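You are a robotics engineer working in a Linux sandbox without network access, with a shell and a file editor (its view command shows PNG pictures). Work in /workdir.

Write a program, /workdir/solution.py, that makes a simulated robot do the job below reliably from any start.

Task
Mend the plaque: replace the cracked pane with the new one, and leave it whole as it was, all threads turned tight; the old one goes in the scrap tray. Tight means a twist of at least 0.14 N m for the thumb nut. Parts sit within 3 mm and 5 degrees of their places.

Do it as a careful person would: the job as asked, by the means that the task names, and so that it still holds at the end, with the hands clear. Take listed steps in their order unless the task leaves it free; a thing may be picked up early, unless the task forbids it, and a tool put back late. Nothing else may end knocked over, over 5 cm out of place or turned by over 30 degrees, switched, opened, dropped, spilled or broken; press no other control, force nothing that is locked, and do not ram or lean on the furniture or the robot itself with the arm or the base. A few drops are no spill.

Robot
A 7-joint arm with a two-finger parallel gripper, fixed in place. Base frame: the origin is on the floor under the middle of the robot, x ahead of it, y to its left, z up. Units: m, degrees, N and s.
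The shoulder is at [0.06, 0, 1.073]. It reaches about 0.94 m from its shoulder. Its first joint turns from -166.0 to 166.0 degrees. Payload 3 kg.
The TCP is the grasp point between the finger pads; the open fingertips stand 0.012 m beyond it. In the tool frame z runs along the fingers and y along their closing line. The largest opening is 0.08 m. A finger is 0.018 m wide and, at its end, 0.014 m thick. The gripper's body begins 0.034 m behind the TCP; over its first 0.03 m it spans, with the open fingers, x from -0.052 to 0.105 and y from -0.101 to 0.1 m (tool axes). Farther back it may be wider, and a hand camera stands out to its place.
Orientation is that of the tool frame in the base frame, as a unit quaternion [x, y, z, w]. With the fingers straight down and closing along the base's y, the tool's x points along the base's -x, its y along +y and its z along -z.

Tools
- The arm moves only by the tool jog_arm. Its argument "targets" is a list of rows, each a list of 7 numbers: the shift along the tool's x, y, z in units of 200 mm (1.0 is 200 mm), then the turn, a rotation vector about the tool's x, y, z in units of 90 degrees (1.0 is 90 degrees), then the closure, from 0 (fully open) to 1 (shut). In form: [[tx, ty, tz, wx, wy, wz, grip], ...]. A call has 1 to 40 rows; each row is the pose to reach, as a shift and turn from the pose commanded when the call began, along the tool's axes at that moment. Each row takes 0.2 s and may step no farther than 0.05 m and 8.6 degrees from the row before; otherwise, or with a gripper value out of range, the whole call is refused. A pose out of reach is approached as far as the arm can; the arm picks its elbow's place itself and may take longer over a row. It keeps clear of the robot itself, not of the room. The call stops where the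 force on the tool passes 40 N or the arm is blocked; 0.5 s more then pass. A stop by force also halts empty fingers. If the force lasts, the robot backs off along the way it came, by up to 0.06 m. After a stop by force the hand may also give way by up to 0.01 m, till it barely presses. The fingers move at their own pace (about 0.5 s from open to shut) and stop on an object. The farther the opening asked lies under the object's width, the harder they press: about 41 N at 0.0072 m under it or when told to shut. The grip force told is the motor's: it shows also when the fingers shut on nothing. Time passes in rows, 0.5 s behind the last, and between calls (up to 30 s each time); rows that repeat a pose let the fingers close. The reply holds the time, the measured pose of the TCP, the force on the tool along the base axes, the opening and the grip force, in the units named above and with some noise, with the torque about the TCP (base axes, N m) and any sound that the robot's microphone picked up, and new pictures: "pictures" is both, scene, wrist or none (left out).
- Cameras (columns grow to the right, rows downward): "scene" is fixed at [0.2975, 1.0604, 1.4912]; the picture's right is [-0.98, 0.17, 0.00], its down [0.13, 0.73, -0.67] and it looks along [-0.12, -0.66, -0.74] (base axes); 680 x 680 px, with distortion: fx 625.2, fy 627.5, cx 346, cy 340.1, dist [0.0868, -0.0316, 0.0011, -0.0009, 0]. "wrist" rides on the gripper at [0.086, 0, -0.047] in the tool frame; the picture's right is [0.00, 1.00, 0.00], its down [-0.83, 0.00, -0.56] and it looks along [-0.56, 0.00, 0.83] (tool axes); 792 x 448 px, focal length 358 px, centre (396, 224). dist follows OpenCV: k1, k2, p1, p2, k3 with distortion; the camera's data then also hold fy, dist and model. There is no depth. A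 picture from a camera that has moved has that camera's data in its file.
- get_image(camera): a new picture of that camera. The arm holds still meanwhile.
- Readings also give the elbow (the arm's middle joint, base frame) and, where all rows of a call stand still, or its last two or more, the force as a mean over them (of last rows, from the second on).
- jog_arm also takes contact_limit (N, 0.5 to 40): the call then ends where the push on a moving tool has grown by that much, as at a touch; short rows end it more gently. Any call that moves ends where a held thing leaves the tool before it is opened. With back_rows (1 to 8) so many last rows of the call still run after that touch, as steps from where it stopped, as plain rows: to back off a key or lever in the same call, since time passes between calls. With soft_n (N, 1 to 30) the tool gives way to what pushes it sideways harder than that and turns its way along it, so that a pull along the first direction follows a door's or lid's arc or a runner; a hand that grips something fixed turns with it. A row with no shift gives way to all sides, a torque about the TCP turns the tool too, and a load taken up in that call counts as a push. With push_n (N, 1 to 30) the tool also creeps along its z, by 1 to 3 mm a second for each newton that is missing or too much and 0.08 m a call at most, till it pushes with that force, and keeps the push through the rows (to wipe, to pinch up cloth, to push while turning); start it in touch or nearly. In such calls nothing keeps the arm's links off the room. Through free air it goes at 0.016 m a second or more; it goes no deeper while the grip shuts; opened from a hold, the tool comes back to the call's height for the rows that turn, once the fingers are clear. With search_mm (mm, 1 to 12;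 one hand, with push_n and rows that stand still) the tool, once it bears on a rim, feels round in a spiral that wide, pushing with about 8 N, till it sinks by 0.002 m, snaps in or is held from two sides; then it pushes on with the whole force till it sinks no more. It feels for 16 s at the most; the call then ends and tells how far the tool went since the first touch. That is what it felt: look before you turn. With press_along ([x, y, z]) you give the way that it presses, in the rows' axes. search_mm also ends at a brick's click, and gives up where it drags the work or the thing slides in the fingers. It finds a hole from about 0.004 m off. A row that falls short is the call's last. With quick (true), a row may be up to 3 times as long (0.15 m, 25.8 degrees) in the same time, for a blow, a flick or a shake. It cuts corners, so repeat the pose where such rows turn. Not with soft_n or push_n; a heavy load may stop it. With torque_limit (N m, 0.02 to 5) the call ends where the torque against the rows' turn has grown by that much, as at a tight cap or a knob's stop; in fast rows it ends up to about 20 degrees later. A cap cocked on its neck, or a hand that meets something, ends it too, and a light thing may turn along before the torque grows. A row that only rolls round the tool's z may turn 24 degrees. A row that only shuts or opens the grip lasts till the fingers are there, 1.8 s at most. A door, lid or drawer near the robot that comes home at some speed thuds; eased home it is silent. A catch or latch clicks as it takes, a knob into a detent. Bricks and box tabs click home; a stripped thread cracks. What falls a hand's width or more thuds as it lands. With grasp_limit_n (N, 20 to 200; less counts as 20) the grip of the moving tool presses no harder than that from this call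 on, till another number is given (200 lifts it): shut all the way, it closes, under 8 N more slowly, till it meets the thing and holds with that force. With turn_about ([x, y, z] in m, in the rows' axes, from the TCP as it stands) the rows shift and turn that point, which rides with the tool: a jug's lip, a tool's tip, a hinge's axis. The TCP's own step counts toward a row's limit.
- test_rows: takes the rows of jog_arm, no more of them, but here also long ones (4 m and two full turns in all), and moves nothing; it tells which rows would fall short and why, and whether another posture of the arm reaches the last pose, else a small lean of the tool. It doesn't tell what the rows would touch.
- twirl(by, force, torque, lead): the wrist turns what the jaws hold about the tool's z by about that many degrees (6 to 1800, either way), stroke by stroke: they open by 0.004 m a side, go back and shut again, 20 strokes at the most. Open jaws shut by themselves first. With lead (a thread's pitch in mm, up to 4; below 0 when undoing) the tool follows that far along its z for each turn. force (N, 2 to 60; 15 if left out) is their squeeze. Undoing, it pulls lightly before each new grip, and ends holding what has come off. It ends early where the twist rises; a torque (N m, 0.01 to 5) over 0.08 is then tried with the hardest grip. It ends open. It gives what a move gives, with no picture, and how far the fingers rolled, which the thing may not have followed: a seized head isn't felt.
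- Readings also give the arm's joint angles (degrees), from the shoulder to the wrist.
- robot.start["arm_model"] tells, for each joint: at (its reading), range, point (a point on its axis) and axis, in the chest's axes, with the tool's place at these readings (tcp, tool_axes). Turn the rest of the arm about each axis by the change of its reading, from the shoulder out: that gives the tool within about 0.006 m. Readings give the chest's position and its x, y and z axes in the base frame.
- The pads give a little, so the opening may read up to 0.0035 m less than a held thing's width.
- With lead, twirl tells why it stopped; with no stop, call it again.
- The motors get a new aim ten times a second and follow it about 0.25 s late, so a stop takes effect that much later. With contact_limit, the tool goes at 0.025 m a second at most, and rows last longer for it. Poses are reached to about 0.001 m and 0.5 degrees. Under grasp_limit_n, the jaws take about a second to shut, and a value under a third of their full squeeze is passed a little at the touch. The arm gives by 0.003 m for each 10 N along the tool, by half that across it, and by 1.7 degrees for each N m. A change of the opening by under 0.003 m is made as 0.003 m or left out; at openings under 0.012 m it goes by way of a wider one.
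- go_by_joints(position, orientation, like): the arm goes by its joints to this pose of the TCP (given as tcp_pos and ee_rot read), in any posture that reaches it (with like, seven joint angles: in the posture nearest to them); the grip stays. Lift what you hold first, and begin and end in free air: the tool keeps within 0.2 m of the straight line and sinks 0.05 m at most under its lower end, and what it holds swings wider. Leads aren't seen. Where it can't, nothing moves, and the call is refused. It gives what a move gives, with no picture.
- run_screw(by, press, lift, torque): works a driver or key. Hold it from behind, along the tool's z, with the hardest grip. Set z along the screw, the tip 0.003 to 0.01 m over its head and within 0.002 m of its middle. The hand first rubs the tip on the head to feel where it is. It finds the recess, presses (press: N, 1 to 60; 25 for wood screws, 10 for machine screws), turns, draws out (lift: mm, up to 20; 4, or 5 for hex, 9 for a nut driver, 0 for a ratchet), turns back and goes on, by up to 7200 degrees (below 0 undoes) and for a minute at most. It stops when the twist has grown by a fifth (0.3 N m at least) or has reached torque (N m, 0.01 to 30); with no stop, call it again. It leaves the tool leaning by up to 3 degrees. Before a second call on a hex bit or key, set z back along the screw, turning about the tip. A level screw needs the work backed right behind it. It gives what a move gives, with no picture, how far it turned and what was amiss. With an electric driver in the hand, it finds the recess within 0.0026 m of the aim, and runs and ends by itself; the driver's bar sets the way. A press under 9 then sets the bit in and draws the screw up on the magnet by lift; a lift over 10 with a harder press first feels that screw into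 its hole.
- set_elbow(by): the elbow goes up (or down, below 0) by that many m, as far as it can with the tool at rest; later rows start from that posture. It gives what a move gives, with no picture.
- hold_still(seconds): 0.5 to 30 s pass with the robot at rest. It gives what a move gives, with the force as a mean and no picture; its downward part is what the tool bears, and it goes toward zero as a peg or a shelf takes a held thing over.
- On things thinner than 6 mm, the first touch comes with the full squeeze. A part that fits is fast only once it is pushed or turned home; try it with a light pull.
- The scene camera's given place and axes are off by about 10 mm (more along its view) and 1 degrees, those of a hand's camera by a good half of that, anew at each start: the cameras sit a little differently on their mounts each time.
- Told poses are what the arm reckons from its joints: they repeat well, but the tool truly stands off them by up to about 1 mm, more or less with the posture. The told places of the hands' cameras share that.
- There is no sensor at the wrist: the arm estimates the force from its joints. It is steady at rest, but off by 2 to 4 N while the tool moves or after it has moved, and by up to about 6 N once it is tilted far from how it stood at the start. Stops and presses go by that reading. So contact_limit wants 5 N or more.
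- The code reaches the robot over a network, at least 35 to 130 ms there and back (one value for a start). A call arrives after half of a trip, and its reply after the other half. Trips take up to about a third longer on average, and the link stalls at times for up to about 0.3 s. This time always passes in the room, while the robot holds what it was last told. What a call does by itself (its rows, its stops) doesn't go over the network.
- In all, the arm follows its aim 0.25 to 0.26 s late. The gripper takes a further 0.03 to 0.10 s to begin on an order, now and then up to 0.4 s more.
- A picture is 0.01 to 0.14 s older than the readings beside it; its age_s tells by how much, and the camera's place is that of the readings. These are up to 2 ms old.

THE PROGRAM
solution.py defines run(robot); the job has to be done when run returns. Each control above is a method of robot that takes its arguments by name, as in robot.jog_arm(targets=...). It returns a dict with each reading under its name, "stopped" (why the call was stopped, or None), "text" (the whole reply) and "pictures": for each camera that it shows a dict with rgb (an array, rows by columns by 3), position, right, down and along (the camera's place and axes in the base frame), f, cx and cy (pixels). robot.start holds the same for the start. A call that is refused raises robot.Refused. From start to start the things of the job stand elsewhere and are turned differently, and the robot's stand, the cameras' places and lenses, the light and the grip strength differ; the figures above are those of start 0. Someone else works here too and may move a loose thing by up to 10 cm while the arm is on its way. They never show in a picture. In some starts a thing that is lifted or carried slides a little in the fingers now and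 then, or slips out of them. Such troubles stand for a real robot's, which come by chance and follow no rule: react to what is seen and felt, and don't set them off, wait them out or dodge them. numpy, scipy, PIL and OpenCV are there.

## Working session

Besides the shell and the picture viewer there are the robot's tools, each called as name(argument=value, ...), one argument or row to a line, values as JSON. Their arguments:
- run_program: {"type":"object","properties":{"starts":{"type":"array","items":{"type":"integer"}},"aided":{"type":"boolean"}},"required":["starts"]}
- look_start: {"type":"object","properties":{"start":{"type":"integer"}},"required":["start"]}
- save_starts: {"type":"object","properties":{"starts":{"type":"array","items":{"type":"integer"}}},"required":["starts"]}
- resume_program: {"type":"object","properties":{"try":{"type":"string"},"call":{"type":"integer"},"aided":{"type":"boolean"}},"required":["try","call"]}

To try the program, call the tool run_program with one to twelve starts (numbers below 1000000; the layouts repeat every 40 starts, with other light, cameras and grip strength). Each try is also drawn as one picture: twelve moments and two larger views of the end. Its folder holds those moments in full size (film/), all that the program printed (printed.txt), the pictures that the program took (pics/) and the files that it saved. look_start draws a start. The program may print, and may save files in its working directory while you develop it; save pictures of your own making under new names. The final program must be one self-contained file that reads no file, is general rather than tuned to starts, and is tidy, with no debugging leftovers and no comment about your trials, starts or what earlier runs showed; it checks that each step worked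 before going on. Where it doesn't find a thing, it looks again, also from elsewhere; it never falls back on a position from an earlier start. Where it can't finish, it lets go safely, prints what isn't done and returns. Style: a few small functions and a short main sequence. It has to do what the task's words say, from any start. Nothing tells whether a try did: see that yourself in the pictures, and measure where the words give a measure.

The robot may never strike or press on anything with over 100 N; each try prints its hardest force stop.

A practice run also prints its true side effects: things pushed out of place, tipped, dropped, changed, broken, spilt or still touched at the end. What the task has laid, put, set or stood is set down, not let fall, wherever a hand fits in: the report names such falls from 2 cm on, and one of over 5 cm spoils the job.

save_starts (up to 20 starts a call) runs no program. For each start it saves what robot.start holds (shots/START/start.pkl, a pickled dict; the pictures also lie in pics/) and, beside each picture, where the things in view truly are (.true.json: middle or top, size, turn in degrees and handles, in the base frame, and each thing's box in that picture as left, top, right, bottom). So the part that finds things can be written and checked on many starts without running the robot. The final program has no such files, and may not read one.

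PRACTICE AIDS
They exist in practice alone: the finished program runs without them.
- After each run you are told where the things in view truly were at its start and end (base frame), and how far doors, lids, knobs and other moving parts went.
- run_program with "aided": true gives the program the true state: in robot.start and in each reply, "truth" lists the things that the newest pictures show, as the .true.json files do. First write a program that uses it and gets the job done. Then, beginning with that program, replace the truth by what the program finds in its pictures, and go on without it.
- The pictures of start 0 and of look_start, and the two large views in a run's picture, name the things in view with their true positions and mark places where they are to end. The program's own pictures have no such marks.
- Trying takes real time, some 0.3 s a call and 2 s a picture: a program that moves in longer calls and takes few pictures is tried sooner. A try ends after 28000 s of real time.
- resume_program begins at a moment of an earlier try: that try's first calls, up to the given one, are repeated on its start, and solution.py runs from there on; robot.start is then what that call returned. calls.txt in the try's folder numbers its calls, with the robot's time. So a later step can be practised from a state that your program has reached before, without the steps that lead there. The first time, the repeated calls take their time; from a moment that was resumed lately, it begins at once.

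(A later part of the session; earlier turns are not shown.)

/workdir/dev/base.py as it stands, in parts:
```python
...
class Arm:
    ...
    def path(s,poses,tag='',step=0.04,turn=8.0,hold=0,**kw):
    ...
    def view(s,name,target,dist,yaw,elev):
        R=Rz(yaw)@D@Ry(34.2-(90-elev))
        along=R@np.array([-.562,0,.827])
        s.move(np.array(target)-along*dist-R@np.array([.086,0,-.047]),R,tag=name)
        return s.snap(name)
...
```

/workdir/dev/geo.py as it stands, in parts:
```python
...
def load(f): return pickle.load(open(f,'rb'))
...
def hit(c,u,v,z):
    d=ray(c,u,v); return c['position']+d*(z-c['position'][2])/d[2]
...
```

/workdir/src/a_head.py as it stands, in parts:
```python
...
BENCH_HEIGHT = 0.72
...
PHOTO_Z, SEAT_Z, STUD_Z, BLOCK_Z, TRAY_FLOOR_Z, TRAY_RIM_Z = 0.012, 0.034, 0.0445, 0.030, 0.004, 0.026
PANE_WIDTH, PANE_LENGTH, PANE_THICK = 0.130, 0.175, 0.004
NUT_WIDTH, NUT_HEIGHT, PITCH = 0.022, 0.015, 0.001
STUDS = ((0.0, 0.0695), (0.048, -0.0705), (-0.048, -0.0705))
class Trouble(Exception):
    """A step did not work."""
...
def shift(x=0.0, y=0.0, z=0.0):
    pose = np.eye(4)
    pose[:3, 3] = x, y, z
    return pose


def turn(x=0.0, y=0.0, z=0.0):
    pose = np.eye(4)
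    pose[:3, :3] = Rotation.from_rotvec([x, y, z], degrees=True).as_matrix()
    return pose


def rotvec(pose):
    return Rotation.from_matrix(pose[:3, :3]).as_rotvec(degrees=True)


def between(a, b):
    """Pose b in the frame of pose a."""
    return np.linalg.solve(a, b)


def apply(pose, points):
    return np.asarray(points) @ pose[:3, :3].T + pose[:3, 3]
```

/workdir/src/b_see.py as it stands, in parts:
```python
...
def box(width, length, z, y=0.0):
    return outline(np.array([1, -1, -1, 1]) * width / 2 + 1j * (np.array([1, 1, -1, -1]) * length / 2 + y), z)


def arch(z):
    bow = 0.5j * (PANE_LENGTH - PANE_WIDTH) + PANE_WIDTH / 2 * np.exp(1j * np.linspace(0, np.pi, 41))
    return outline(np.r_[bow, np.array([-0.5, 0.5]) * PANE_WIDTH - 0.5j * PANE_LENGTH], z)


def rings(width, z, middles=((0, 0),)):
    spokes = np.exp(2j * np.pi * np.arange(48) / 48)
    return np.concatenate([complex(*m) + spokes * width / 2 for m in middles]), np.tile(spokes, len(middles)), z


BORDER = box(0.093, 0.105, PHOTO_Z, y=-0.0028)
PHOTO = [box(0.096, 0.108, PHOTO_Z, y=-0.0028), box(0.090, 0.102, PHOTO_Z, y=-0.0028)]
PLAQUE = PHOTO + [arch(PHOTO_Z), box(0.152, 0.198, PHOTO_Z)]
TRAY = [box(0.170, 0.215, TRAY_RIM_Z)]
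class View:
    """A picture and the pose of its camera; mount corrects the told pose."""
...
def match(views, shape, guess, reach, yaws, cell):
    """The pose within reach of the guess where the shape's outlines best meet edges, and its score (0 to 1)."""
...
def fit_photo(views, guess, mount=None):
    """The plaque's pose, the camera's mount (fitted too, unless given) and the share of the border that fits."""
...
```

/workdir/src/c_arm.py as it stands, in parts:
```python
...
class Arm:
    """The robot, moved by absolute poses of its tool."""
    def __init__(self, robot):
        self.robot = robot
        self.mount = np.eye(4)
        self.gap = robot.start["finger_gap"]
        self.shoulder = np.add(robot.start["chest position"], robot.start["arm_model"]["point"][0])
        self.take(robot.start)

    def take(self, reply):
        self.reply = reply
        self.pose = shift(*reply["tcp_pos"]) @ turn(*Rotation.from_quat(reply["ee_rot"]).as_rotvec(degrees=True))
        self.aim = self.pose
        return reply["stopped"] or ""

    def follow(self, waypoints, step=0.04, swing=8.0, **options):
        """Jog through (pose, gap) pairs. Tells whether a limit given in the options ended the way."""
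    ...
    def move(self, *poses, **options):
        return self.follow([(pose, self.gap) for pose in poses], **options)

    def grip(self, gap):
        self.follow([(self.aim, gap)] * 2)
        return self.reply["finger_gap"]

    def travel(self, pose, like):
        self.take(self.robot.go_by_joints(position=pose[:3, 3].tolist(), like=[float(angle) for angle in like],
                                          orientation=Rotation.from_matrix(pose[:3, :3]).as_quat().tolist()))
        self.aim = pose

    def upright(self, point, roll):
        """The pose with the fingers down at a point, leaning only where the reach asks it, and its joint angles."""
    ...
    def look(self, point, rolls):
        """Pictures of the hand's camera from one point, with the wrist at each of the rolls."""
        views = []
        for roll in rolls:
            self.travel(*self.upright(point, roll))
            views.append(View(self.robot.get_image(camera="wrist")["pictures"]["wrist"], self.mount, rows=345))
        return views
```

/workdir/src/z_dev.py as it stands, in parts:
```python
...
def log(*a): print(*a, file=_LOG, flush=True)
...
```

```bash
cd /workdir && grep -c refused runs/00[67]*/log.txt runs/014*/log.txt; python3 - <<'E'
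s=open('/workdir/src/c_arm.py').read()
s=s.replace('self.gap = robot.start["finger_gap"]','self.gap = min(robot.start["finger_gap"], 0.08)')
s=s.replace('''    def travel(self, pose, like):
        self.take(self.robot.go_by_joints(position=pose[:3, 3].tolist(), like=[float(angle) for angle in like],
                                          orientation=Rotation.from_matrix(pose[:3, :3]).as_quat().tolist()))
        self.aim = pose
''','''    def rise(self, by):
        self.move(shift(z=by) @ self.aim, step=0.015)

    def touch(self, depth, force=6):
        """Sink until something is met, and return the height of the tool over the bench."""
        start = self.aim
        if not self.move(shift(z=-depth) @ start, step=0.002, contact_limit=force):
            raise Trouble("the hand met nothing")
        self.aim = shift(z=self.pose[2, 3] - start[2, 3]) @ start
        return self.pose[2, 3] - BENCH_HEIGHT

    def travel(self, pose, like):
        """Go by the joints; where no way is found, first go straight to over the place."""
        for _ in range(2):
            try:
                stop = self.take(self.robot.go_by_joints(
                    position=pose[:3, 3].tolist(), orientation=Rotation.from_matrix(pose[:3, :3]).as_quat().tolist(),
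                    like=[float(angle) for angle in like]))
            except self.robot.Refused:
                self.move(shift(*(pose - self.aim)[:2, 3], max(0, (pose - self.aim)[2, 3])) @ self.aim)
                continue
            if stop:
                raise Trouble(stop)
            self.aim = pose
            return
        self.move(pose)
''')
open('/workdir/src/c_arm.py','w').write(s)
s=open('/workdir/src/b_see.py').read()
s=s.replace("box(0.152, 0.198, PHOTO_Z)]","box(0.154, 0.199, PHOTO_Z)]")
s=s.replace('''BORDER = ''','''def pane_shape(z):
    return [line for face in (z, z + PANE_THICK) for line in (arch(face), rings(0.008, face, STUDS))]


BORDER = ''')
open('/workdir/src/b_see.py','w').write(s)
E
cat > src/d_job.py <<'E'

# ---------------------------------------------------------------- finding the things

def without_red(view):
    red = (view.rgb[..., 0] > 1.8 * view.rgb[..., 1] + 5).astype(np.uint8)
    view.rgb[cv2.dilate(cv2.erode(red, np.ones((5, 5))), np.ones((15, 15))) > 0] = np.nan
    return view


def find_plaque(arm):
    """Find the plaque, and learn from its photo how the hand's camera sits."""
    foot = shift(*arm.shoulder[:2], BENCH_HEIGHT)
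    scene = without_red(View(arm.robot.start["pictures"]["scene"]))
    places = [match([scene], PLAQUE, foot, 0.85, range(0, 360, 5), 0.0025)[0]]
    places += [foot @ turn(z=heading) @ shift(0.68) for heading in (60, 25, -10, -45, 95)]
    for place in places:
        x, y = between(foot, place)[:2, 3]
        over = apply(foot, np.r_[np.array([x, y]) * np.clip(np.hypot(x, y) - 0.06, 0.45, 0.72) / np.hypot(x, y), 0.3])
        views = [without_red(view) for view in arm.look(over, [0])]
        guess, _ = match(views, PLAQUE, place, 0.3, range(0, 360, 4), 0.002)
        guess, score = match(views, PLAQUE, guess, 0.01, np.r_[-3:4, 177:184], 0.001)
        print("overview", score)
        if score > 0.5:
            stations = ((0, 90), (-0.06, 0), (0.06, 0), (0, -90), (0, -180))
            views = [arm.look(apply(guess, [x, 0, 0.12]), [roll])[0] for x, roll in stations]
            plaque, mount, share = fit_photo(views, guess)
            print("calib", share, mount[:3, 3], rotvec(mount))
            if share > 0.6:
                arm.mount = mount
                return plaque
    raise Trouble("the plaque was not found")


def locate(views, shape, guess, reach, swing):
    rough, _ = match(views, shape, guess, reach, np.arange(-swing, swing + 1, 2), 0.001)
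    return match(views, shape, rough, 0.002, np.arange(-1.5, 1.6, 0.25), 0.0004)


def find_nut(arm, near):
    views = arm.look(near + [0, 0, 0.13], (-135, 0))
    nut, score = match(views, [rings(0.0195, NUT_HEIGHT)], shift(*near), 0.025, [0], 0.0003)
    print("nut", score, between(arm.robot.F, nut)[:2, 3])
    return nut[:3, 3]


# ---------------------------------------------------------------- the nuts

NUT_OPEN, NUT_SHUT, NUT_GRIP_Z, NUT_CARRY_Z = 0.036, 0.016, 0.0145, 0.072
FINGERS_DOWN = turn(z=90) @ turn(y=180)


def spin_nut(arm, strokes, way):
    """Turn the nut between the fingers by half turns: way 1 does it up, way -1 undoes it."""
    waypoints, pose, press = [], arm.aim, 0.001 * (way > 0)
    for _ in range(strokes):
        waypoints += [(pose, NUT_SHUT)]
        waypoints += [(shift(z=-press - way * PITCH * angle / 360) @ pose @ turn(z=way * angle), NUT_SHUT)
                      for angle in (0, 90, 180, 180)]
        waypoints += [(waypoints[-1][0], 0.028)]
        pose = shift(z=-way * PITCH / 2) @ pose
        waypoints += [(pose @ turn(z=way * angle), 0.028) for angle in (180, 90, 0)]
    arm.follow(waypoints, swing=23.9)


def remove_nut(arm, plaque, stud, spot):
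    pose, like = arm.upright(apply(plaque, [*stud, SEAT_Z + PANE_THICK + NUT_GRIP_Z]), 45)
    arm.travel(shift(z=0.05) @ pose, like)
    arm.grip(NUT_OPEN)
    if arm.move(pose, step=0.005, contact_limit=8):
        raise Trouble("the fingers met something over a nut")
    spin_nut(arm, 11, -1)
    for _ in range(3):
        stop = arm.take(arm.robot.twirl(by=-900, force=20, lead=-1e3 * PITCH, torque=1.0))
        if "come off" in stop:
            break
    else:
        raise Trouble("a nut did not come off")
    arm.gap = NUT_SHUT
    over = spot @ turn(z=90) @ FINGERS_DOWN
    arm.move(shift(z=BENCH_HEIGHT + NUT_CARRY_Z - arm.aim[2, 3]) @ arm.aim, shift(z=NUT_CARRY_Z) @ over,
             shift(z=NUT_GRIP_Z + 0.008) @ over, grasp_limit_n=200)
    arm.touch(0.014)
    arm.grip(NUT_OPEN)
    arm.rise(0.1)


def fit_nut(arm, plaque, stud, spot):
    nut = find_nut(arm, spot[:3, 3])
    grasp = shift(*(nut - spot[:3, 3])) @ spot @ shift(z=NUT_GRIP_Z) @ turn(z=90) @ FINGERS_DOWN
    arm.travel(shift(z=0.09) @ grasp, arm.upright(nut + [0, 0, 0.1], -85)[1])
    arm.grip(NUT_OPEN)
    arm.move(shift(z=0.02) @ grasp)
    arm.move(grasp, step=0.005)
    arm.grip(NUT_SHUT)
    pose, _ = arm.upright(apply(plaque, [*stud, STUD_Z + NUT_GRIP_Z]), -135)
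    arm.move(shift(z=NUT_CARRY_Z - NUT_GRIP_Z) @ grasp, shift(z=0.013) @ pose, shift(z=0.006) @ pose, step=0.02)
    arm.touch(0.012, force=5)
    spin_nut(arm, 10, 1)
    for _ in range(4):
        stop = arm.take(arm.robot.twirl(by=900, force=20, lead=1e3 * PITCH, torque=0.2))
        if "torque asked" in stop:
            break
    arm.grip(NUT_OPEN)
    arm.rise(0.06)


# ---------------------------------------------------------------- the panes

def edge_pose(pivot, length, angle, slope=None, gap=None, depth=0.012):
    """The tool's pose with a pane's straight edge on the lower finger pad, depth from the fingertip.

    The edge lies length from the pivot (y, z) and is raised about it by angle. The fingers point down
    by slope (along the pane if left out) and are open by gap (pinching the edge if left out).
    """
    slope = angle if slope is None else slope
    if gap is None:
        skew = np.radians(slope - angle)
        gap = (0.0035 + 0.0143 * np.sin(skew)) / np.cos(skew)
    return (shift(0, *pivot) @ turn(x=-angle) @ shift(y=-length) @ turn(x=angle - slope)
            @ shift(0, depth - 0.012, gap / 2) @ turn(x=-90) @ turn(y=15))


def reach_edge(arm, pane, pose, gap):
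    """Bring the open fingers round a pane's straight edge."""
    x, y, _ = (pane @ pose)[:3, 3] - arm.shoulder
    arm.travel(pane @ shift(0, -0.02, 0.09) @ pose, [np.degrees(np.arctan2(y, x)) + 10, 25, 0, 140, -105, 35, 40])
    arm.grip(gap)
    arm.move(pane @ shift(0, -0.02) @ pose, step=0.02)
    arm.move(pane @ pose, step=0.005)


FAR_STUD_Y = STUDS[0][1]
EDGE_TO_HOLE = PANE_LENGTH / 2 + FAR_STUD_Y


def lift_old_pane(arm, plaque):
    pivot, gap = (FAR_STUD_Y + 0.0065, SEAT_Z), 0.036
    length = PANE_LENGTH / 2 + pivot[0]
    reach_edge(arm, plaque, edge_pose(pivot, length, 0, 52, gap - 0.006, 0.011), gap)
    arm.move(*[plaque @ edge_pose(pivot, length, angle, 52, gap, 0.011) for angle in range(14)],
             *[plaque @ edge_pose(pivot, length, 13.5, slope, gap, 0.011) for slope in np.linspace(52, 19, 9)])
    if not 0.002 < arm.grip(0) < 0.006:
        raise Trouble("the cracked pane is not in the fingers")
    arm.move(*[plaque @ edge_pose((FAR_STUD_Y, 0.0365 + 0.002 * k), EDGE_TO_HOLE, 19 - 0.7 * k) for k in range(1, 9)])
    arm.rise(0.01)
    arm.move(*[plaque @ edge_pose((0.087, 0.057), PANE_LENGTH, angle) for angle in np.linspace(14, 68, 10)])


def lay_in_tray(arm, tray):
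    floor = TRAY_FLOOR_Z + 0.0005
    arm.move(tray @ edge_pose((0.097, floor + 0.05), PANE_LENGTH, 68))
    arm.robot.get_image(camera="wrist")
    arm.move(tray @ edge_pose((0.097, floor + 0.01), PANE_LENGTH, 60))
    arm.move(tray @ edge_pose((0.097, floor), PANE_LENGTH, 60), step=0.003, contact_limit=8)
    arm.grip(0.05)
    steps = [(angle, slope, 0.05) for angle, slope in np.linspace((52, 60), (30, 66), 10)]
    steps += [(angle, 66, 0.06) for angle in np.linspace(30, 8, 10)]
    arm.follow([(tray @ edge_pose((0.1035, floor), PANE_LENGTH, *step, 0.017), step[2]) for step in steps])
    arm.move(tray @ shift(y=-0.01) @ between(tray, arm.aim), step=0.002)
    arm.rise(0.12)


def slide_pane(arm, pane, goal, top):
    """Press two fingertips on a pane and slide it to the goal."""
    pose = pane @ shift(0, 0.005, top + 0.02) @ FINGERS_DOWN
    arm.travel(shift(z=0.06) @ pose, arm.upright(pose[:3, 3], 20)[1])
    arm.grip(0.03)
    arm.move(pose, step=0.02)
    arm.touch(0.02)
    arm.rise(-0.004)
    arm.move(goal @ between(pane, arm.aim), step=0.004, swing=2)
    arm.rise(0.06)


def lift_new_pane(arm, plaque):
    guess = plaque @ shift(-0.2)
    views = arm.look(apply(guess, [0, 0, 0.17]), (90, -90))
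    pane, score = locate(views, pane_shape(BLOCK_Z), guess, 0.06, 20)
    print("pane", score, between(plaque, pane)[:2, 3])
    slide_pane(arm, pane, pane @ shift(y=-0.028), BLOCK_Z + PANE_THICK)
    guess = pane @ shift(y=-0.028)
    views = arm.look(apply(guess, [0, 0, 0.17]), (-90, 90))
    pane, score = locate(views, pane_shape(BLOCK_Z), guess, 0.02, 10)
    print("pane", score, between(plaque, pane)[:2, 3])
    pivot = (0.068, BLOCK_Z)
    length = PANE_LENGTH / 2 + pivot[0]
    reach_edge(arm, pane, edge_pose(pivot, length, 0, 34, 0.020, 0.011), 0.026)
    arm.move(pane @ edge_pose(pivot, length, 0, 28), step=0.005)
    arm.grip(0)
    arm.move(*[pane @ edge_pose(pivot, length, *step) for step in np.linspace((3, 26), (16, 16), 4)], step=0.005)
    arm.rise(0.035)


def lay_on_studs(arm, plaque):
    arm.move(plaque @ edge_pose((FAR_STUD_Y, 0.06), EDGE_TO_HOLE, 18), step=0.025)
    arm.robot.get_image(camera="wrist")
    arm.move(plaque @ edge_pose((FAR_STUD_Y, STUD_Z), EDGE_TO_HOLE, 17), step=0.003)
    steps = ((15, 22), (13, 28), (10, 32), (7, 35), (4, 37), (1, 39))
    arm.move(*[plaque @ edge_pose((FAR_STUD_Y, STUD_Z), EDGE_TO_HOLE, *step) for step in steps],
             step=0.004, swing=3, contact_limit=20)
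    arm.grip(0.03)
    arm.move(arm.aim @ shift(z=-0.025), step=0.005)
    arm.rise(0.1)

E
cat > dev/s2.py <<'E'
def run(robot):
    arm=Arm(robot)
    plaque=find_plaque(arm); log('## plaque',between(robot.F,plaque)[:2,3]*1e3,rotvec(between(robot.F,plaque)))
    spots=[plaque@shift(.115,y) for y in (.06,-.06,0)]
    for stud,spot in zip(STUDS,spots): remove_nut(arm,plaque,stud,spot)
    g=plaque@shift(.24)
    tray,s=locate(arm.look(apply(g,[0,0,.22]),(-135,45)),TRAY,g,.1,30); print('tray',s,between(plaque,tray)[:2,3])
    plaque,_,s=fit_photo(arm.look(apply(plaque,[0,0,.15]),(-90,90)),plaque,arm.mount); log('## plaque',s,between(robot.F,plaque)[:2,3]*1e3,rotvec(between(robot.F,plaque)))
    lift_old_pane(arm,plaque); lay_in_tray(arm,tray)
    arm.look(apply(g,[0,0,.2]),(90,-90))
    plaque,_,s=fit_photo(arm.look(apply(plaque,[0,0,.15]),(-90,90)),plaque,arm.mount); log('## plaque',s,between(robot.F,plaque)[:2,3]*1e3,rotvec(between(robot.F,plaque)))
    lift_new_pane(arm,plaque); lay_on_studs(arm,plaque)
    for stud,spot in zip(STUDS[::-1],spots[::-1]):
        views=arm.look(apply(plaque,[0,0,.15]),(90,-90))
        plaque,_,s=fit_photo(views,plaque,arm.mount); log('## plaque',s,between(robot.F,plaque)[:2,3]*1e3,rotvec(between(robot.F,plaque)))
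        for z in (SEAT_Z,STUD_Z):
            p,s=locate(views,pane_shape(z),plaque,.02,10); log('## pane',z,s,between(plaque,p)[:2,3]*1e3)
        fit_nut(arm,plaque,stud,spot)
    arm.look(apply(plaque,[0,0,.15]),(90,-90))
E
cat > mk.sh <<'E'
cd /workdir; cat src/a_head.py src/b_see.py src/c_arm.py src/d_job.py "$@" src/z_dev.py > solution.py; python3 -m py_compile solution.py; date
E
chmod +x mk.sh; ./mk.sh dev/s2.py
```

```text
runs/006_start14/log.txt:0
runs/006_start5/log.txt:0
runs/007_start14/log.txt:0
runs/007_start5/log.txt:0
runs/014_start5/log.txt:0
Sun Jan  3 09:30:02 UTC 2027
```

run_program(
  starts=[4,14,1],
  aided=true,
)

```text
start 4: the program crashed; ended at 5 s after 2 calls; force stops 0; side effects: none; picture: runs/016_start4/film.png
truly, at the start (base frame, m): new pane middle [0.12, 0.742, 0.752], turned -45.0 degrees; thumb nut middle [0.178, 0.586, 0.765], turned -45.0 degrees; thumb nut middle [0.246, 0.518, 0.765], turned -45.0 degrees; thumb nut middle [0.31, 0.65, 0.765], turned -45.0 degrees; cracked pane middle [0.261, 0.601, 0.756], turned -45.0 degrees; scrap top [0.431, 0.432, 0.724], turned -45.0 degrees
truly, at the end (base frame, m): new pane middle [0.12, 0.742, 0.752], turned -45.0 degrees; thumb nut middle [0.178, 0.586, 0.765], turned -45.0 degrees; thumb nut middle [0.246, 0.518, 0.765], turned -45.0 degrees; thumb nut middle [0.31, 0.65, 0.765], turned -45.0 degrees; cracked pane middle [0.261, 0.601, 0.756], turned -45.0 degrees; scrap top [0.431, 0.432, 0.724], turned -45.0 degrees
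Traceback (most recent call last):
  File "solution.py", line 254, in travel
    stop = self.take(self.robot.go_by_joints(
                     ~~~~~~~~~~~~~~~~~~~~~~~^
  File "solution.py", line 535, in call
    try: r = getattr(s.r, name)(**kw)
             ~~~~~~~~~~~~~~~~~~^^^^^^
Refused: it found no way there; nothing moved

During handling of the above exception, another exception occurred:

Traceback (most recent call last):
  File "solution.py", line 560, in run
    try: _run(SPY)
         ~~~~^^^^^
  File "solution.py", line 497, in run
    plaque=find_plaque(arm); log('## plaque',between(robot.F,plaque)[:2,3]*1e3,rotvec(between(robot.F,plaque)))
  File "solution.py", line 309, in find_plaque
    views = [without_red(view) for view in arm.look(over, [0])]
                                           ~~~~~~~~^^^^^^^^^^^
  File "solution.py", line 287, in look
    self.travel(*self.upright(point, roll))
    ~~~~~~~~~~~^^^^^^^^^^^^^^^^^^^^^^^^^^^^
  File "solution.py", line 258, in travel
    self.move(shift(*(pose - self.aim)[:2, 3], max(0, (pose - self.aim)[2, 3])) @ self.aim)
    ~~~~~~~~~^^^^^^^^^^^^^^^^^^^^^^^^^^^^^^^^^^^^^^^^^^^^^^^^^^^^^^^^^^^^^^^^^^^^^^^^^^^^^^
  File "solution.py", line 233, in move
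    return self.follow([(pose, self.gap) for pose in poses], **options)
           ~~~~~~~~~~~^^^^^^^^^^^^^^^^^^^^^^^^^^^^^^^^^^^^^^^^^^^^^^^^^
  File "solution.py", line 228, in follow
    raise Trouble(stop or "a pose is out of reach")
<run_path>.Trouble: a pose is out of reach

start 14: the program crashed; ended at 369 s after 96 calls; force stops 0; side effects: none; picture: runs/016_start14/film.png
truly, at the start (base frame, m): new pane middle [0.297, 0.778, 0.752], turned -45.0 degrees; thumb nut middle [0.355, 0.621, 0.765], turned -45.0 degrees; thumb nut middle [0.423, 0.553, 0.765], turned -45.0 degrees; thumb nut middle [0.487, 0.685, 0.765], turned -45.0 degrees; cracked pane middle [0.438, 0.636, 0.756], turned -45.0 degrees; scrap top [0.608, 0.467, 0.724], turned -45.0 degrees; arched plaque middle [0.438, 0.636, 0.742], turned -45.0 degrees
truly, at the end (base frame, m): new pane middle [0.297, 0.778, 0.752], turned -45.0 degrees; thumb nut middle [0.52, 0.557, 0.727], turned -103.0 degrees; thumb nut middle [0.477, 0.513, 0.727], turned -98.0 degrees; thumb nut middle [0.562, 0.597, 0.727], turned -92.0 degrees; cracked pane middle [0.625, 0.482, 0.726], turned -45.0 degrees; scrap top [0.613, 0.471, 0.724], turned -45.0 degrees; arched plaque middle [0.439, 0.637, 0.742], turned -45.0 degrees; silver pickup picture middle [0.524, 0.982, 0.72], its own corners [[0.364, 0.975, 0.72], [0.489, 0.826, 0.72], [0.684, 0.989, 0.72], [0.559, 1.139, 0.72]], 100% lying open; purple brochure page middle [0.547, 0.988, 0.72], its own corners [[0.507, 0.816, 0.72], [0.721, 1.012, 0.72], [0.586, 1.16, 0.72], [0.372, 0.964, 0.721]], 100% lying open; black pickup picture middle [0.558, 0.992, 0.721], its own corners [[0.527, 0.813, 0.72], [0.737, 1.023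, 0.72], [0.589, 1.171, 0.72], [0.379, 0.961, 0.721]], 100% lying open
overview 0.7243233323097229
calib 0.9564541213063764 [ 0.0026 -0.0051 -0.0029] [-0.1055 -0.4059 -0.072 ]
tray 0.6415538441051136 [0.24 0.  ]
pane 0.6940868718479827 [-0.1996  0.0006]
Traceback (most recent call last):
  File "solution.py", line 560, in run
    try: _run(SPY)
         ~~~~^^^^^
  File "solution.py", line 506, in run
    lift_new_pane(arm,plaque); lay_on_studs(arm,plaque)
    ~~~~~~~~~~~~~^^^^^^^^^^^^
  File "solution.py", line 470, in lift_new_pane
    slide_pane(arm, pane, pane @ shift(y=-0.028), BLOCK_Z + PANE_THICK)
    ~~~~~~~~~~^^^^^^^^^^^^^^^^^^^^^^^^^^^^^^^^^^^^^^^^^^^^^^^^^^^^^^^^^
  File "solution.py", line 456, in slide_pane
    arm.travel(shift(z=0.06) @ pose, arm.upright(pose[:3, 3], 20)[1])
    ~~~~~~~~~~^^^^^^^^^^^^^^^^^^^^^^^^^^^^^^^^^^^^^^^^^^^^^^^^^^^^^^^
  File "solution.py", line 264, in travel
    self.move(pose)
    ~~~~~~~~~^^^^^^
  File "solution.py", line 233, in move
    return self.follow([(pose, self.gap) for pose in poses], **options)
           ~~~~~~~~~~~^^^^^^^^^^^^^^^^^^^^^^^^^^^^^^^^^^^^^^^^^^^^^^^^^
  File "solution.py", line 228, in follow
    raise Trouble(stop or "a pose is out of reach")
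<run_path>.Trouble: a pose is out of reach

start 1: the program ran to its end; ended at 733 s after 196 calls; force stops 0; side effects: none; picture: runs/016_start1/film.png
truly, at the start (base frame, m): new pane middle [0.261, 0.742, 0.752], turned -45.0 degrees; thumb nut middle [0.319, 0.586, 0.765], turned -45.0 degrees; thumb nut middle [0.387, 0.518, 0.765], turned -45.0 degrees; thumb nut middle [0.452, 0.65, 0.765], turned -45.0 degrees; cracked pane middle [0.403, 0.601, 0.756], turned -45.0 degrees; scrap top [0.605, 0.442, 0.724], turned -38.0 degrees; arched plaque middle [0.403, 0.601, 0.742], turned -45.0 degrees
truly, at the end (base frame, m): new pane middle [0.381, 0.668, 0.734], turned -18.0 degrees; thumb nut middle [0.284, 0.561, 0.727], turned -16.0 degrees; thumb nut middle [0.387, 0.518, 0.765], turned -7.0 degrees; thumb nut middle [0.451, 0.65, 0.765], turned -11.0 degrees; cracked pane middle [0.62, 0.459, 0.726], turned -38.0 degrees; scrap top [0.609, 0.446, 0.724], turned -38.0 degrees; arched plaque middle [0.402, 0.602, 0.742], turned -45.0 degrees; scrap tray middle [0.609, 0.446, 0.733], turned -38.0 degrees; large picture frame middle [0.71, 0.711, 0.727], turned 138.0 degrees; grey frame glass middle [0.71, 0.711, 0.727], turned 138.0 degrees; spotted backing board middle [0.71, 0.711, 0.724], turned 138.0 degrees; silver pickup picture middle [0.488, 0.947, 0.72], its own corners [[0.328, 0.94, 0.72], [0.453, 0.79, 0.72], [0.649, 0.954, 0.72], [0.523, 1.104, 0.72]], 100% lying open; purple brochure page middle [0.511, 0.953, 0.72], its own corners [[0.472, 0.781, 0.72], [0.685, 0.977, 0.72], [0.55, 1.124, 0.72], [0.336, 0.928, 0.721]], 100% lying open; black pickup picture middle [0.522, 0.957, 0.721], its own corners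 [[0.491, 0.778, 0.72], [0.701, 0.988, 0.72], [0.553, 1.136, 0.72], [0.343, 0.926, 0.721]], 100% lying open
overview 0.7132081985473633
calib 0.9251948051948052 [-0.0018  0.0001 -0.0037] [ 0.3184 -0.5177  0.491 ]
tray 0.622230153269582 [0.2559 0.0304]
pane 0.7029542510722487 [-0.2     0.0004]
pane 0.6817725453665345 [-0.1995 -0.0272]
nut 0.8799686431884766 [0.1146 0.0016]
nut 0.8959768613179525 [ 0.1148 -0.0582]
nut 0.8925019900004069 [0.1135 0.0614]
```

```bash
cd /workdir; head -4 runs/016_start4/log.txt | cut -c1-330; awk '$1>=18 && $1<=32 {p=1} $1>32 && $1+0>0 {p=0} p' runs/016_start1/log.txt | cut -c1-200 | head -30;  sed -n '/^9[0-9] /,/^14[0-9] /p' runs/016_start1/log.txt | cut -c1-220
```

```text
1 travel<look<find_plaque REFUSED it found no way there; nothing moved
2 travel<look<find_plaque jog_ t5 [ -77.3 -380.4  338.9] F [-0. -1. -2.] Tz 0.02 g 80.1 0 q 19 -84 62 139 64 103 56 out of reach, approached as far as the arm can: row 2 (row 2: the arm would meet the robot's body; short by 0.01 m and 0.0 degrees)
      >> NEW(-199.8,-0.5,32 y0 t0 h4) N(-48.5,-69.8,45 y0 t0 h15) N(47.7,-69.8,45 y0 t0 h15) N(-0.4,68.8,45 y0 t0 h15) OLD(-0.4,-0.5,36 y0 t0 h4)
Traceback (most recent call last):
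18 spin_nut<remove_nut jog_ t58 [-0.1 70.2 55.3] F [ 1. -1.  1.] Tz -0.29 g 28.3 0 q 46 64 21 65 -23 55 -80 
      >> N(-0.0,69.2,48 y2 t0 h15)
19 spin_nut<remove_nut jog_ t68 [-0.3 70.2 56.7] F [ 1. -2.  1.] Tz -0.11 g 28.3 0 q 41 66 28 65 -31 56 -122 
      >> N(-0.7,69.9,49 y3 t0 h15)
20 spin_nut<remove_nut jog_ t78 [-0.5 69.6 58. ] F [ 2. -5.  4.] Tz -0.17 g 21.3 30 q 41 66 28 65 -31 57 -122 
      >> N(-0.7,69.9,50 y3 t0 h15)
21 spin_nut<remove_nut jog_ t86 [-0.  70.2 58. ] F [ 1. -1.  0.] Tz -0.13 g 28.3 0 q 59 61 0 66 0 52 46 
      >> N(-0.7,69.9,51 y-176 t0 h15)
22 remove_nut twir t96 [ 0.3 69.8 62.8] F [ 2. -1.  1.] Tz -0.35 g 21.5 19 q 36 68 38 65 -42 60 -188 fingers rolled: -250.0|strokes: 2|stopped: it has come off its thread and is still held
      >> N(-47.4,-70.1,45 y0 t0 h15) N(-0.0,69.2,56 y73 t0 h15)
23 remove_nut jog_ t100 [114.1  60.9  23.3] F [ 1. -0.  1.] Tz -0.15 g 21.7 38 q 37 62 18 75 -22 48 -74 
      >> N(114.5,60.7,8 y-59 t0 h15)
24 touch<remove_nut jog_ t102 [113.9  60.8  23.7] F [ 1. -0.  2.] Tz -0.12 g 21.1 24 q 37 61 18 75 -22 48 -74 stopped in row 3: the force on the tool changed by as much as was asked; the commanded pos
25 grip<remove_nut jog_ t103 [113.8  60.7  23.6] F [1. 0. 1.] Tz -0.16 g 36.0 0 q 37 61 18 75 -22 48 -74 
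      >> N(114.5,60.7,7 y-59 t0 h15)
26 rise<remove_nut jog_ t105 [114.3  60.8 123.3] F [ 0. -0.  2.] Tz -0.1 g 36.0 0 q 35 50 21 79 -20 54 -75 
27 travel<remove_nut go_b t108 [ 46.8 -70.1 102.4] F [ 2. -1.  1.] Tz -0.29 g 36.0 0 q 61 32 -4 113 4 35 43 
28 grip<remove_nut jog_ t109 [ 47.1 -69.9 102.3] F [ 2. -1.  1.] Tz -0.29 g 36.0 0 q 61 32 -4 113 4 35 43 
29 remove_nut jog_ t112 [ 48.  -69.6  52.9] F [-0. -2.  1.] Tz -0.14 g 36.0 0 q 61 38 -3 112 4 30 42 
30 spin_nut<remove_nut jog_ t122 [ 47.6 -69.4  53.2] F [ 1. -1. -1.] Tz -0.16 g 28.3 0 q 52 38 6 111 -7 30 5 
      >> N(47.4,-70.1,46 y0 t0 h15)
31 spin_nut<remove_nut jog_ t132 [ 47.9 -69.7  54.4] F [ 0. -0.  1.] Tz -0.19 g 28.3 0 q 43 39 14 111 -17 32 -34 
      >> N(48.1,-69.4,47 y1 t0 h15) OLD(-0.0,-0.1,36 y1 t0 h4) PL(-0.0,-0.1,22 y1 t0 h44)
32 spin_nut<remove_nut jog_ t142 [ 48.1 -70.1  55.6] F [ 1. -2.  0.] Tz -0.19 g 28.3 0 q 35 41 23 111 -27 34 -72 
      >> N(48.8,-70.1,48 y1 t0 h15) OLD(-0.0,-0.1,36 y0 t0 h4) PL(-0.0,-0.1,22 y0 t0 h44)
90 travel<look<lift_new_pane go_b t350 [-200.5   -0.5  169.8] F [ 1. -1. -0.] Tz -0.1 g 59.5 0 q 75 53 0 64 -1 63 -90 
91 look<lift_new_pane PIC
92 travel<slide_pane<lift_new_pane go_b t355 [-201.     5.5  114.3] F [ 1. -1.  0.] Tz -0.04 g 59.5 0 q 79 59 -7 61 7 60 27 
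93 grip<slide_pane<lift_new_pane jog_ t356 [-201.     5.5  114.2] F [ 1. -1.  0.] Tz -0.04 g 29.5 0 q 79 59 -7 61 7 60 27 
94 slide_pane<lift_new_pane jog_ t357 [-201.2    5.6   54.6] F [ 1. -1.  2.] Tz -0.04 g 29.5 0 q 78 66 -6 58 7 56 27 
95 touch<slide_pane<lift_new_pane jog_ t359 [-200.8    5.4   46.6] F [ 2. -1.  2.] Tz -0.09 g 29.6 0 q 78 67 -6 57 7 56 27 stopped in row 8: the force on the tool changed by as much as was asked; the commanded pose now l
96 rise<slide_pane<lift_new_pane jog_ t360 [-200.9    5.7   46.6] F [ 2. -0.  7.] Tz -0.11 g 29.5 0 q 78 67 -6 57 6 56 27 
97 slide_pane<lift_new_pane jog_ t362 [-200.5  -21.1   46.5] F [2. 4. 7.] Tz -0.05 g 29.5 0 q 80 61 -6 69 6 50 27 
      >> NEW(-199.4,-26.9,32 y0 t0 h4)
98 rise<slide_pane<lift_new_pane jog_ t364 [-200.7  -23.5  102.1] F [ 2. -1.  0.] Tz -0.14 g 29.5 0 q 80 54 -6 72 6 54 28 
99 travel<look<lift_new_pane go_b t367 [-200.5  -27.7  169.7] F [ 1. -2.  0.] Tz -0.18 g 29.5 0 q 76 47 1 75 -1 58 -90 
100 look<lift_new_pane PIC
101 travel<look<lift_new_pane go_b t372 [-200.9  -27.9  169.8] F [ 1. -0.  1.] Tz -0.05 g 29.5 0 q 76 47 0 74 0 58 90 
102 look<lift_new_pane PIC
103 travel<reach_edge<lift_new_pane go_b t376 [-199.2 -130.1  129.5] F [ 0.  3. -1.] Tz -0.09 g 29.5 0 q 98 35 -11 111 -88 43 37 
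104 grip<reach_edge<lift_new_pane jog_ t376 [-199.4 -130.   129.1] F [ 0.  3. -2.] Tz -0.15 g 25.5 0 q 98 35 -11 111 -88 43 38 
105 reach_edge<lift_new_pane jog_ t378 [-199.1 -130.    38.8] F [-0.  4. -1.] Tz -0.13 g 25.5 0 q 98 48 -10 104 -92 42 46 
106 reach_edge<lift_new_pane jog_ t380 [-199.6 -110.2   38.8] F [-0.  3. -1.] Tz -0.05 g 25.5 0 q 97 49 -12 101 -91 41 44 
107 lift_new_pane jog_ t380 [-199.2 -111.9   35. ] F [ 1.  4. -2.] Tz -0.12 g 25.5 0 q 100 51 -14 101 -96 45 52 
108 grip<lift_new_pane jog_ t381 [-200.1 -111.5   37.6] F [1. 4. 2.] Tz -0.29 g 9.9 39 q 101 51 -14 101 -96 46 53 
      >> NEW(-200.1,-27.6,33 y0 t1 h6)
109 lift_new_pane jog_ t384 [-199.3 -108.7   73.9] F [-0.  4. -3.] Tz -0.28 g 3.6 39 q 105 49 -16 104 -101 54 60 
      >> NEW(-200.1,-24.8,50 y0 t16 h52)
110 rise<lift_new_pane jog_ t385 [-199.3 -108.4  109.1] F [ 0.  4. -5.] Tz -0.22 g 3.6 39 q 105 44 -16 107 -101 54 58 
      >> NEW(-200.1,-24.8,85 y0 t16 h52)
111 lay_on_studs jog_ t388 [ -0.  -78.6 110.2] F [-1.  4. -3.] Tz -0.07 g 5.6 0 q 97 36 -27 123 -126 46 76 
      >> NEW(-0.0,7.0,70 y0 t26 h84)
112 lay_on_studs PIC
113 lay_on_studs jog_ t390 [ -0.4 -78.8  92.1] F [-0.  4. -3.] Tz -0.18 g 3.2 39 q 97 39 -26 122 -126 48 78 
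      >> NEW(0.7,12.0,65 y1 t17 h55)
114 lay_on_studs jog_ t393 [ -0.2 -81.3  54.7] F [-0.  3.  4.] Tz -0.16 g 5.3 39 q 91 41 -26 115 -116 23 60 
      >> NEW(-0.0,12.7,46 y2 t0 h4)
115 grip<lay_on_studs jog_ t395 [ -0.2 -81.3  55.2] F [-0.  4. -1.] Tz -0.08 g 30.2 0 q 91 41 -26 115 -116 23 59 
      >> NEW(-0.0,12.7,47 y2 t0 h4)
116 lay_on_studs jog_ t397 [ -6.8 -99.8  68.8] F [ 1.  3. -2.] Tz -0.04 g 30.2 0 q 92 38 -26 119 -115 25 58 
117 rise<lay_on_studs jog_ t399 [  -6.4 -100.5  169.1] F [ 0.  2. -2.] Tz -0.19 g 30.2 0 q 96 23 -30 126 -105 24 41 
118 travel<look go_b t402 [ -0.8   1.4 150.4] F [1. 0. 1.] Tz -0.05 g 30.2 0 q 61 39 0 92 1 49 90 
119 look PIC
120 travel<look go_b t407 [ -0.9   1.2 149.9] F [ 1. -1.  1.] Tz -0.16 g 30.2 0 q 58 39 2 92 -2 49 -88 
121 look PIC
## plaque 1.0 [-0.7476  1.373 ] [ 0.     -0.      0.3794]
## pane 0.034 0.3531652445064842 [12.4  7.8]
## pane 0.0445 0.754978146951549 [ 0.7995 12.0279]
122 travel<look<find_nut<fit_nut go_b t410 [114.5   1.  129.8] F [ 0. -0.  1.] Tz -0.13 g 30.2 0 q 48 37 3 98 -2 44 -134 
123 look<find_nut<fit_nut PIC
124 travel<look<find_nut<fit_nut go_b t414 [114.4   0.9 129.9] F [ 1. -1.  2.] Tz -0.09 g 30.2 0 q 50 37 1 99 -1 44 1 
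125 look<find_nut<fit_nut PIC
126 travel<fit_nut go_b t417 [114.8   1.6 104. ] F [ 1. -1.  1.] Tz -0.1 g 30.2 0 q 49 40 2 98 -2 42 -83 
127 grip<fit_nut jog_ t418 [114.8   1.6 104. ] F [ 1. -1.  1.] Tz -0.1 g 36.1 0 q 49 40 2 98 -2 42 -83 
128 fit_nut jog_ t419 [114.3   1.7  35. ] F [0. 1. 2.] Tz -0.04 g 36.1 0 q 49 48 2 96 -3 36 -82 
129 fit_nut jog_ t420 [114.8   1.5  14.4] F [ 1. -0.  2.] Tz 0.05 g 36.1 0 q 48 51 2 94 -3 35 -82 
130 grip<fit_nut jog_ t421 [114.8   1.5  14.4] F [1. 0. 2.] Tz 0.05 g 21.3 30 q 48 51 2 94 -3 35 -82 
131 fit_nut jog_ t424 [-48.5 -69.4  64.7] F [ 0. -1.  1.] Tz -0.03 g 21.3 31 q 51 42 16 105 -17 36 -124 
      >> N(-48.8,-70.1,58 y6 t0 h15)
132 touch<fit_nut jog_ t426 [-48.5 -68.9  63. ] F [ 0. -1.  1.] Tz 0.03 g 21.3 30 q 51 42 16 104 -18 36 -124 stopped in row 4: the force on the tool changed by as much as was asked; the commanded pose now lies on the row
      >> NEW(-0.0,12.7,46 y2 t0 h4) N(-48.1,-69.4,56 y6 t0 h16)
133 spin_nut<fit_nut jog_ t436 [-47.8 -68.8  62.3] F [ 0. -1.  2.] Tz -0.08 g 28.3 0 q 59 41 8 105 -9 35 -85 
134 spin_nut<fit_nut jog_ t446 [-47.5 -69.8  61.3] F [ 2. -1.  0.] Tz 0.07 g 28.5 0 q 68 41 -2 105 2 34 -46 
      >> NEW(-22.6,21.1,46 y15 t0 h5) N(-49.5,-72.2,56 y24 t0 h16)
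135 spin_nut<fit_nut jog_ t456 [-48.6 -69.6  59.4] F [ 1. -0.  1.] Tz 0.01 g 28.5 0 q 76 42 -10 105 12 35 -8 
      >> NEW(-60.1,28.9,22 y29 t9 h36) N(-55.9,-112.5,7 y29 t180 h15)
136 spin_nut<fit_nut jog_ t466 [-48.4 -69.6  59.1] F [ 1. -1.  0.] Tz -0.08 g 28.5 0 q 84 43 -19 104 22 36 31 
137 spin_nut<fit_nut jog_ t476 [-48.4 -69.6  57.2] F [ 1. -1.  1.] Tz -0.05 g 16.5 0 q 85 44 -20 104 23 36 31 
138 spin_nut<fit_nut jog_ t479 [-48.  -69.1  58. ] F [ 0. -0.  2.] Tz -0.09 g 28.5 0 q 51 42 15 104 -18 35 -124 
139 fit_nut twir t482 [-48.4 -69.4  57.9] F [ 1. -1.  2.] Tz -0.15 g 0.0 30 q 51 42 15 104 -18 35 -124 fingers rolled: 0.0|strokes: 0|stopped: the jaws are shut, and hold nothing
140 fit_nut twir t484 [-48.4 -69.4  57.9] F [ 1. -1.  2.] Tz -0.15 g 0.0 30 q 51 42 15 104 -18 35 -124 fingers rolled: 0.0|strokes: 0|stopped: the jaws are shut, and hold nothing
```

```bash
cd /workdir && python3 - <<'E'
import sys; sys.path.insert(0,'dev')
from geo import *
c=load('shots/0/start.pkl')['pictures']['scene']; print(hit(c,503,222,.74))
for k in range(40):
    s=load(f'shots/{k}/start.pkl'); q=s['joint angles']
    if abs(q[2])>8: print(k,s['tcp_pos'],q,s['elbow'])
E
sed -n '/^14[3-9] /,$p' runs/016_start1/log.txt | grep -v -E 'PIC|travel|grip<' | cut -c1-200 | tail -42; ls runs/016_start4/film
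```

```text
[-0.17968369  0.13194998  0.74      ]
0 [-0.1358, 0.4813, 1.0452] [56.5, -5.5, 54.7, 126.2, 5.2, 57.2, 108.0] [0.013, 0.052, 1.3921]
4 [-0.1225, 0.3549, 1.059] [55.3, -45.6, 54.8, 143.8, 38.1, 71.3, 85.9] [-0.1051, -0.1199, 1.328]
5 [0.4909, -0.1145, 1.0246] [3.6, -14.9, -18.1, 141.5, -5.9, 52.8, -10.4] [0.0559, -0.0261, 1.3989]
13 [0.0565, 0.4144, 0.9644] [66.1, -14.8, 25.1, 151.0, 9.1, 42.8, 83.6] [0.025, 0.007, 1.3979]
21 [-0.098, 0.4385, 1.0516] [73.0, -15.6, 35.3, 135.6, 10.6, 57.5, 101.5] [0.009, -0.005, 1.3951]
28 [0.062, 0.4449, 0.9932] [65.0, -12.5, 24.6, 143.9, 7.3, 47.8, 84.4] [0.031, 0.0189, 1.3979]
33 [-0.0727, 0.4042, 0.9802] [73.9, -16.2, 34.7, 148.0, 12.7, 46.1, 98.6] [0.008, -0.0089, 1.395]
38 [0.0436, 0.3926, 1.0105] [68.7, -24.5, 23.8, 151.5, 12.2, 51.8, 82.9] [0.0061, -0.0462, 1.3922]
## pane 0.034 0.21289623161557772 [ 2.5851 -0.5444]
## pane 0.0445 0.19506112574156836 [-13.014   10.6002]
155 fit_nut jog_ t514 [114.8 -57.9  35.4] F [ 1. -1.  2.] Tz -0.18 g 36.0 0 q 49 41 2 111 -3 28 -82 
156 fit_nut jog_ t515 [114.9 -58.4  14.1] F [ 1. -0.  1.] Tz -0.12 g 36.0 0 q 50 43 1 110 -2 27 -83 
158 fit_nut jog_ t519 [ 47.6 -68.6  65.4] F [1. 0. 0.] Tz -0.06 g 21.5 31 q 44 38 13 112 -15 32 -125 
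      >> N(48.1,-69.4,59 y2 t0 h15)
159 touch<fit_nut jog_ t521 [ 48.  -68.7  58.2] F [ 1. -1.  0.] Tz 0.02 g 21.5 31 q 44 39 13 111 -15 32 -125 stopped in row 6: the force on the tool changed by as much as was asked; the commanded pose
160 spin_nut<fit_nut jog_ t530 [ 47.2 -68.6  57.7] F [0. 0. 1.] Tz -0.07 g 28.3 0 q 53 38 5 112 -6 31 -87 
      >> NEW(-62.9,30.3,14 y28 t0 h4) N(48.1,-69.4,50 y2 t0 h15) PL(-0.7,0.6,22 y1 t0 h44)
161 spin_nut<fit_nut jog_ t540 [ 48.1 -67.9  56.1] F [ 1. -0.  1.] Tz -0.14 g 28.3 0 q 63 38 -5 111 6 31 -49 
162 spin_nut<fit_nut jog_ t550 [ 47.7 -68.4  55.6] F [1. 0. 1.] Tz -0.22 g 28.3 0 q 71 39 -13 111 16 32 -11 
      >> NEW(-62.9,28.9,14 y28 t0 h4)
163 spin_nut<fit_nut jog_ t560 [ 48.1 -68.6  54.2] F [ 1. -2.  1.] Tz -0.05 g 28.3 0 q 79 41 -21 110 26 33 28 
164 spin_nut<fit_nut jog_ t570 [ 48.1 -68.6  52.3] F [ 0. -3.  4.] Tz -0.18 g 21.5 31 q 80 42 -22 110 27 34 28 
      >> NEW(-62.9,28.9,14 y29 t0 h4) N(48.8,-68.7,46 y0 t0 h15)
165 spin_nut<fit_nut jog_ t573 [ 47.7 -68.8  52.7] F [ 1. -0.  2.] Tz -0.2 g 28.3 0 q 45 39 12 111 -15 31 -125 
166 fit_nut twir t606 [ 47.9 -68.3  52.4] F [ 1. -1.  2.] Tz -0.17 g 34.2 0 q 49 39 8 111 -9 30 -48 fingers rolled: 299.0|strokes: 5|stopped: the twist at the wrist rose to the torque asked for
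      >> NEW(-62.9,28.9,14 y28 t0 h4) N(48.8,-68.7,45 y39 t0 h15)
168 rise<fit_nut jog_ t608 [ 47.2 -68.7 112.4] F [ 1. -1. -1.] Tz -0.19 g 34.2 0 q 48 31 10 113 -8 36 -49 
## plaque 0.9924242424242424 [-0.8845  1.2583] [ 0.     -0.      0.7317]
## pane 0.034 0.20846605987988562 [ 2. -3.]
## pane 0.0445 0.18246091683247592 [ 6.7222 -2.4243]
179 fit_nut jog_ t629 [113.2  61.9  35.5] F [ 1. -2.  2.] Tz -0.2 g 34.2 0 q 48 58 3 76 -3 46 -83 
180 fit_nut jog_ t631 [113.5  61.1  14.8] F [ 1. -1.  2.] Tz 0.03 g 34.2 0 q 48 60 3 75 -4 45 -83 
182 fit_nut jog_ t635 [-1.5 70.9 65.3] F [ 1. -0.  1.] Tz -0.14 g 21.3 30 q 50 62 14 66 -15 54 -128 
      >> N(-0.7,71.4,58 y-1 t0 h16)
183 touch<fit_nut jog_ t636 [-0.9 71.  58.5] F [ 2. -1.  1.] Tz 0.02 g 21.3 31 q 50 62 14 66 -15 54 -129 stopped in row 7: the force on the tool changed by as much as was asked; the commanded pose now
      >> NEW(-62.2,32.5,14 y27 t0 h4) N(47.4,-68.7,45 y39 t0 h15) N(-1.4,69.2,51 y-1 t0 h15) PL(-0.7,0.6,22 y0 t0 h45)
184 spin_nut<fit_nut jog_ t646 [-1.  70.6 57.5] F [ 2. -1.  1.] Tz -0.08 g 28.3 0 q 55 62 6 66 -7 53 -87 
      >> N(-1.4,69.2,50 y-1 t0 h15)
185 spin_nut<fit_nut jog_ t656 [-2.3 70.4 57.1] F [ 1. -1.  1.] Tz -0.18 g 28.3 0 q 60 62 -1 65 1 53 -46 
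      >> NEW(-62.9,31.8,14 y28 t0 h4) N(-1.4,69.2,49 y-2 t0 h15) PL(-0.7,0.6,22 y1 t0 h44)
186 spin_nut<fit_nut jog_ t666 [-1.6 71.1 56. ] F [ 1. -2.  1.] Tz -0.09 g 28.3 0 q 64 62 -8 65 9 54 -4 
      >> N(-2.1,69.9,48 y-2 t0 h15)
187 spin_nut<fit_nut jog_ t676 [-1.7 71.1 54.2] F [ 0. -1.  1.] Tz -0.03 g 28.3 0 q 68 63 -15 65 16 54 38 
      >> N(-1.4,69.2,47 y-3 t0 h15)
188 spin_nut<fit_nut jog_ t686 [-2.3 69.  53.9] F [ 1. -9.  5.] Tz -0.22 g 21.3 31 q 69 63 -15 66 17 54 38 
      >> N(47.4,-68.7,46 y39 t0 h15) N(-1.4,69.2,46 y-4 t0 h15)
189 spin_nut<fit_nut jog_ t690 [-1.9 71.  54.1] F [1. 0. 2.] Tz -0.2 g 28.3 0 q 49 64 16 64 -17 54 -128 
190 fit_nut twir t722 [-1.6 69.1 54. ] F [ 1. -1.  1.] Tz -0.12 g 34.2 0 q 53 62 9 66 -10 53 -43 fingers rolled: 305.0|strokes: 5|stopped: the twist at the wrist rose to the torque asked for
      >> NEW(-62.9,31.8,14 y27 t0 h4) N(47.4,-70.1,45 y38 t0 h15) N(-0.7,68.5,45 y34 t0 h15) PL(-1.4,-0.1,22 y0 t0 h44)
192 rise<fit_nut jog_ t724 [ -1.6  68.6 114.2] F [ 2. -1.  0.] Tz -0.18 g 34.2 0 q 53 56 10 69 -9 57 -43 
00_0s.png
01_0s.png
02_0s.png
03_0s.png
04_0s.png
05_0s.png
06_5s.png
07_5s.png
08_5s.png
09_5s.png
10_5s.png
11_5s.png
```

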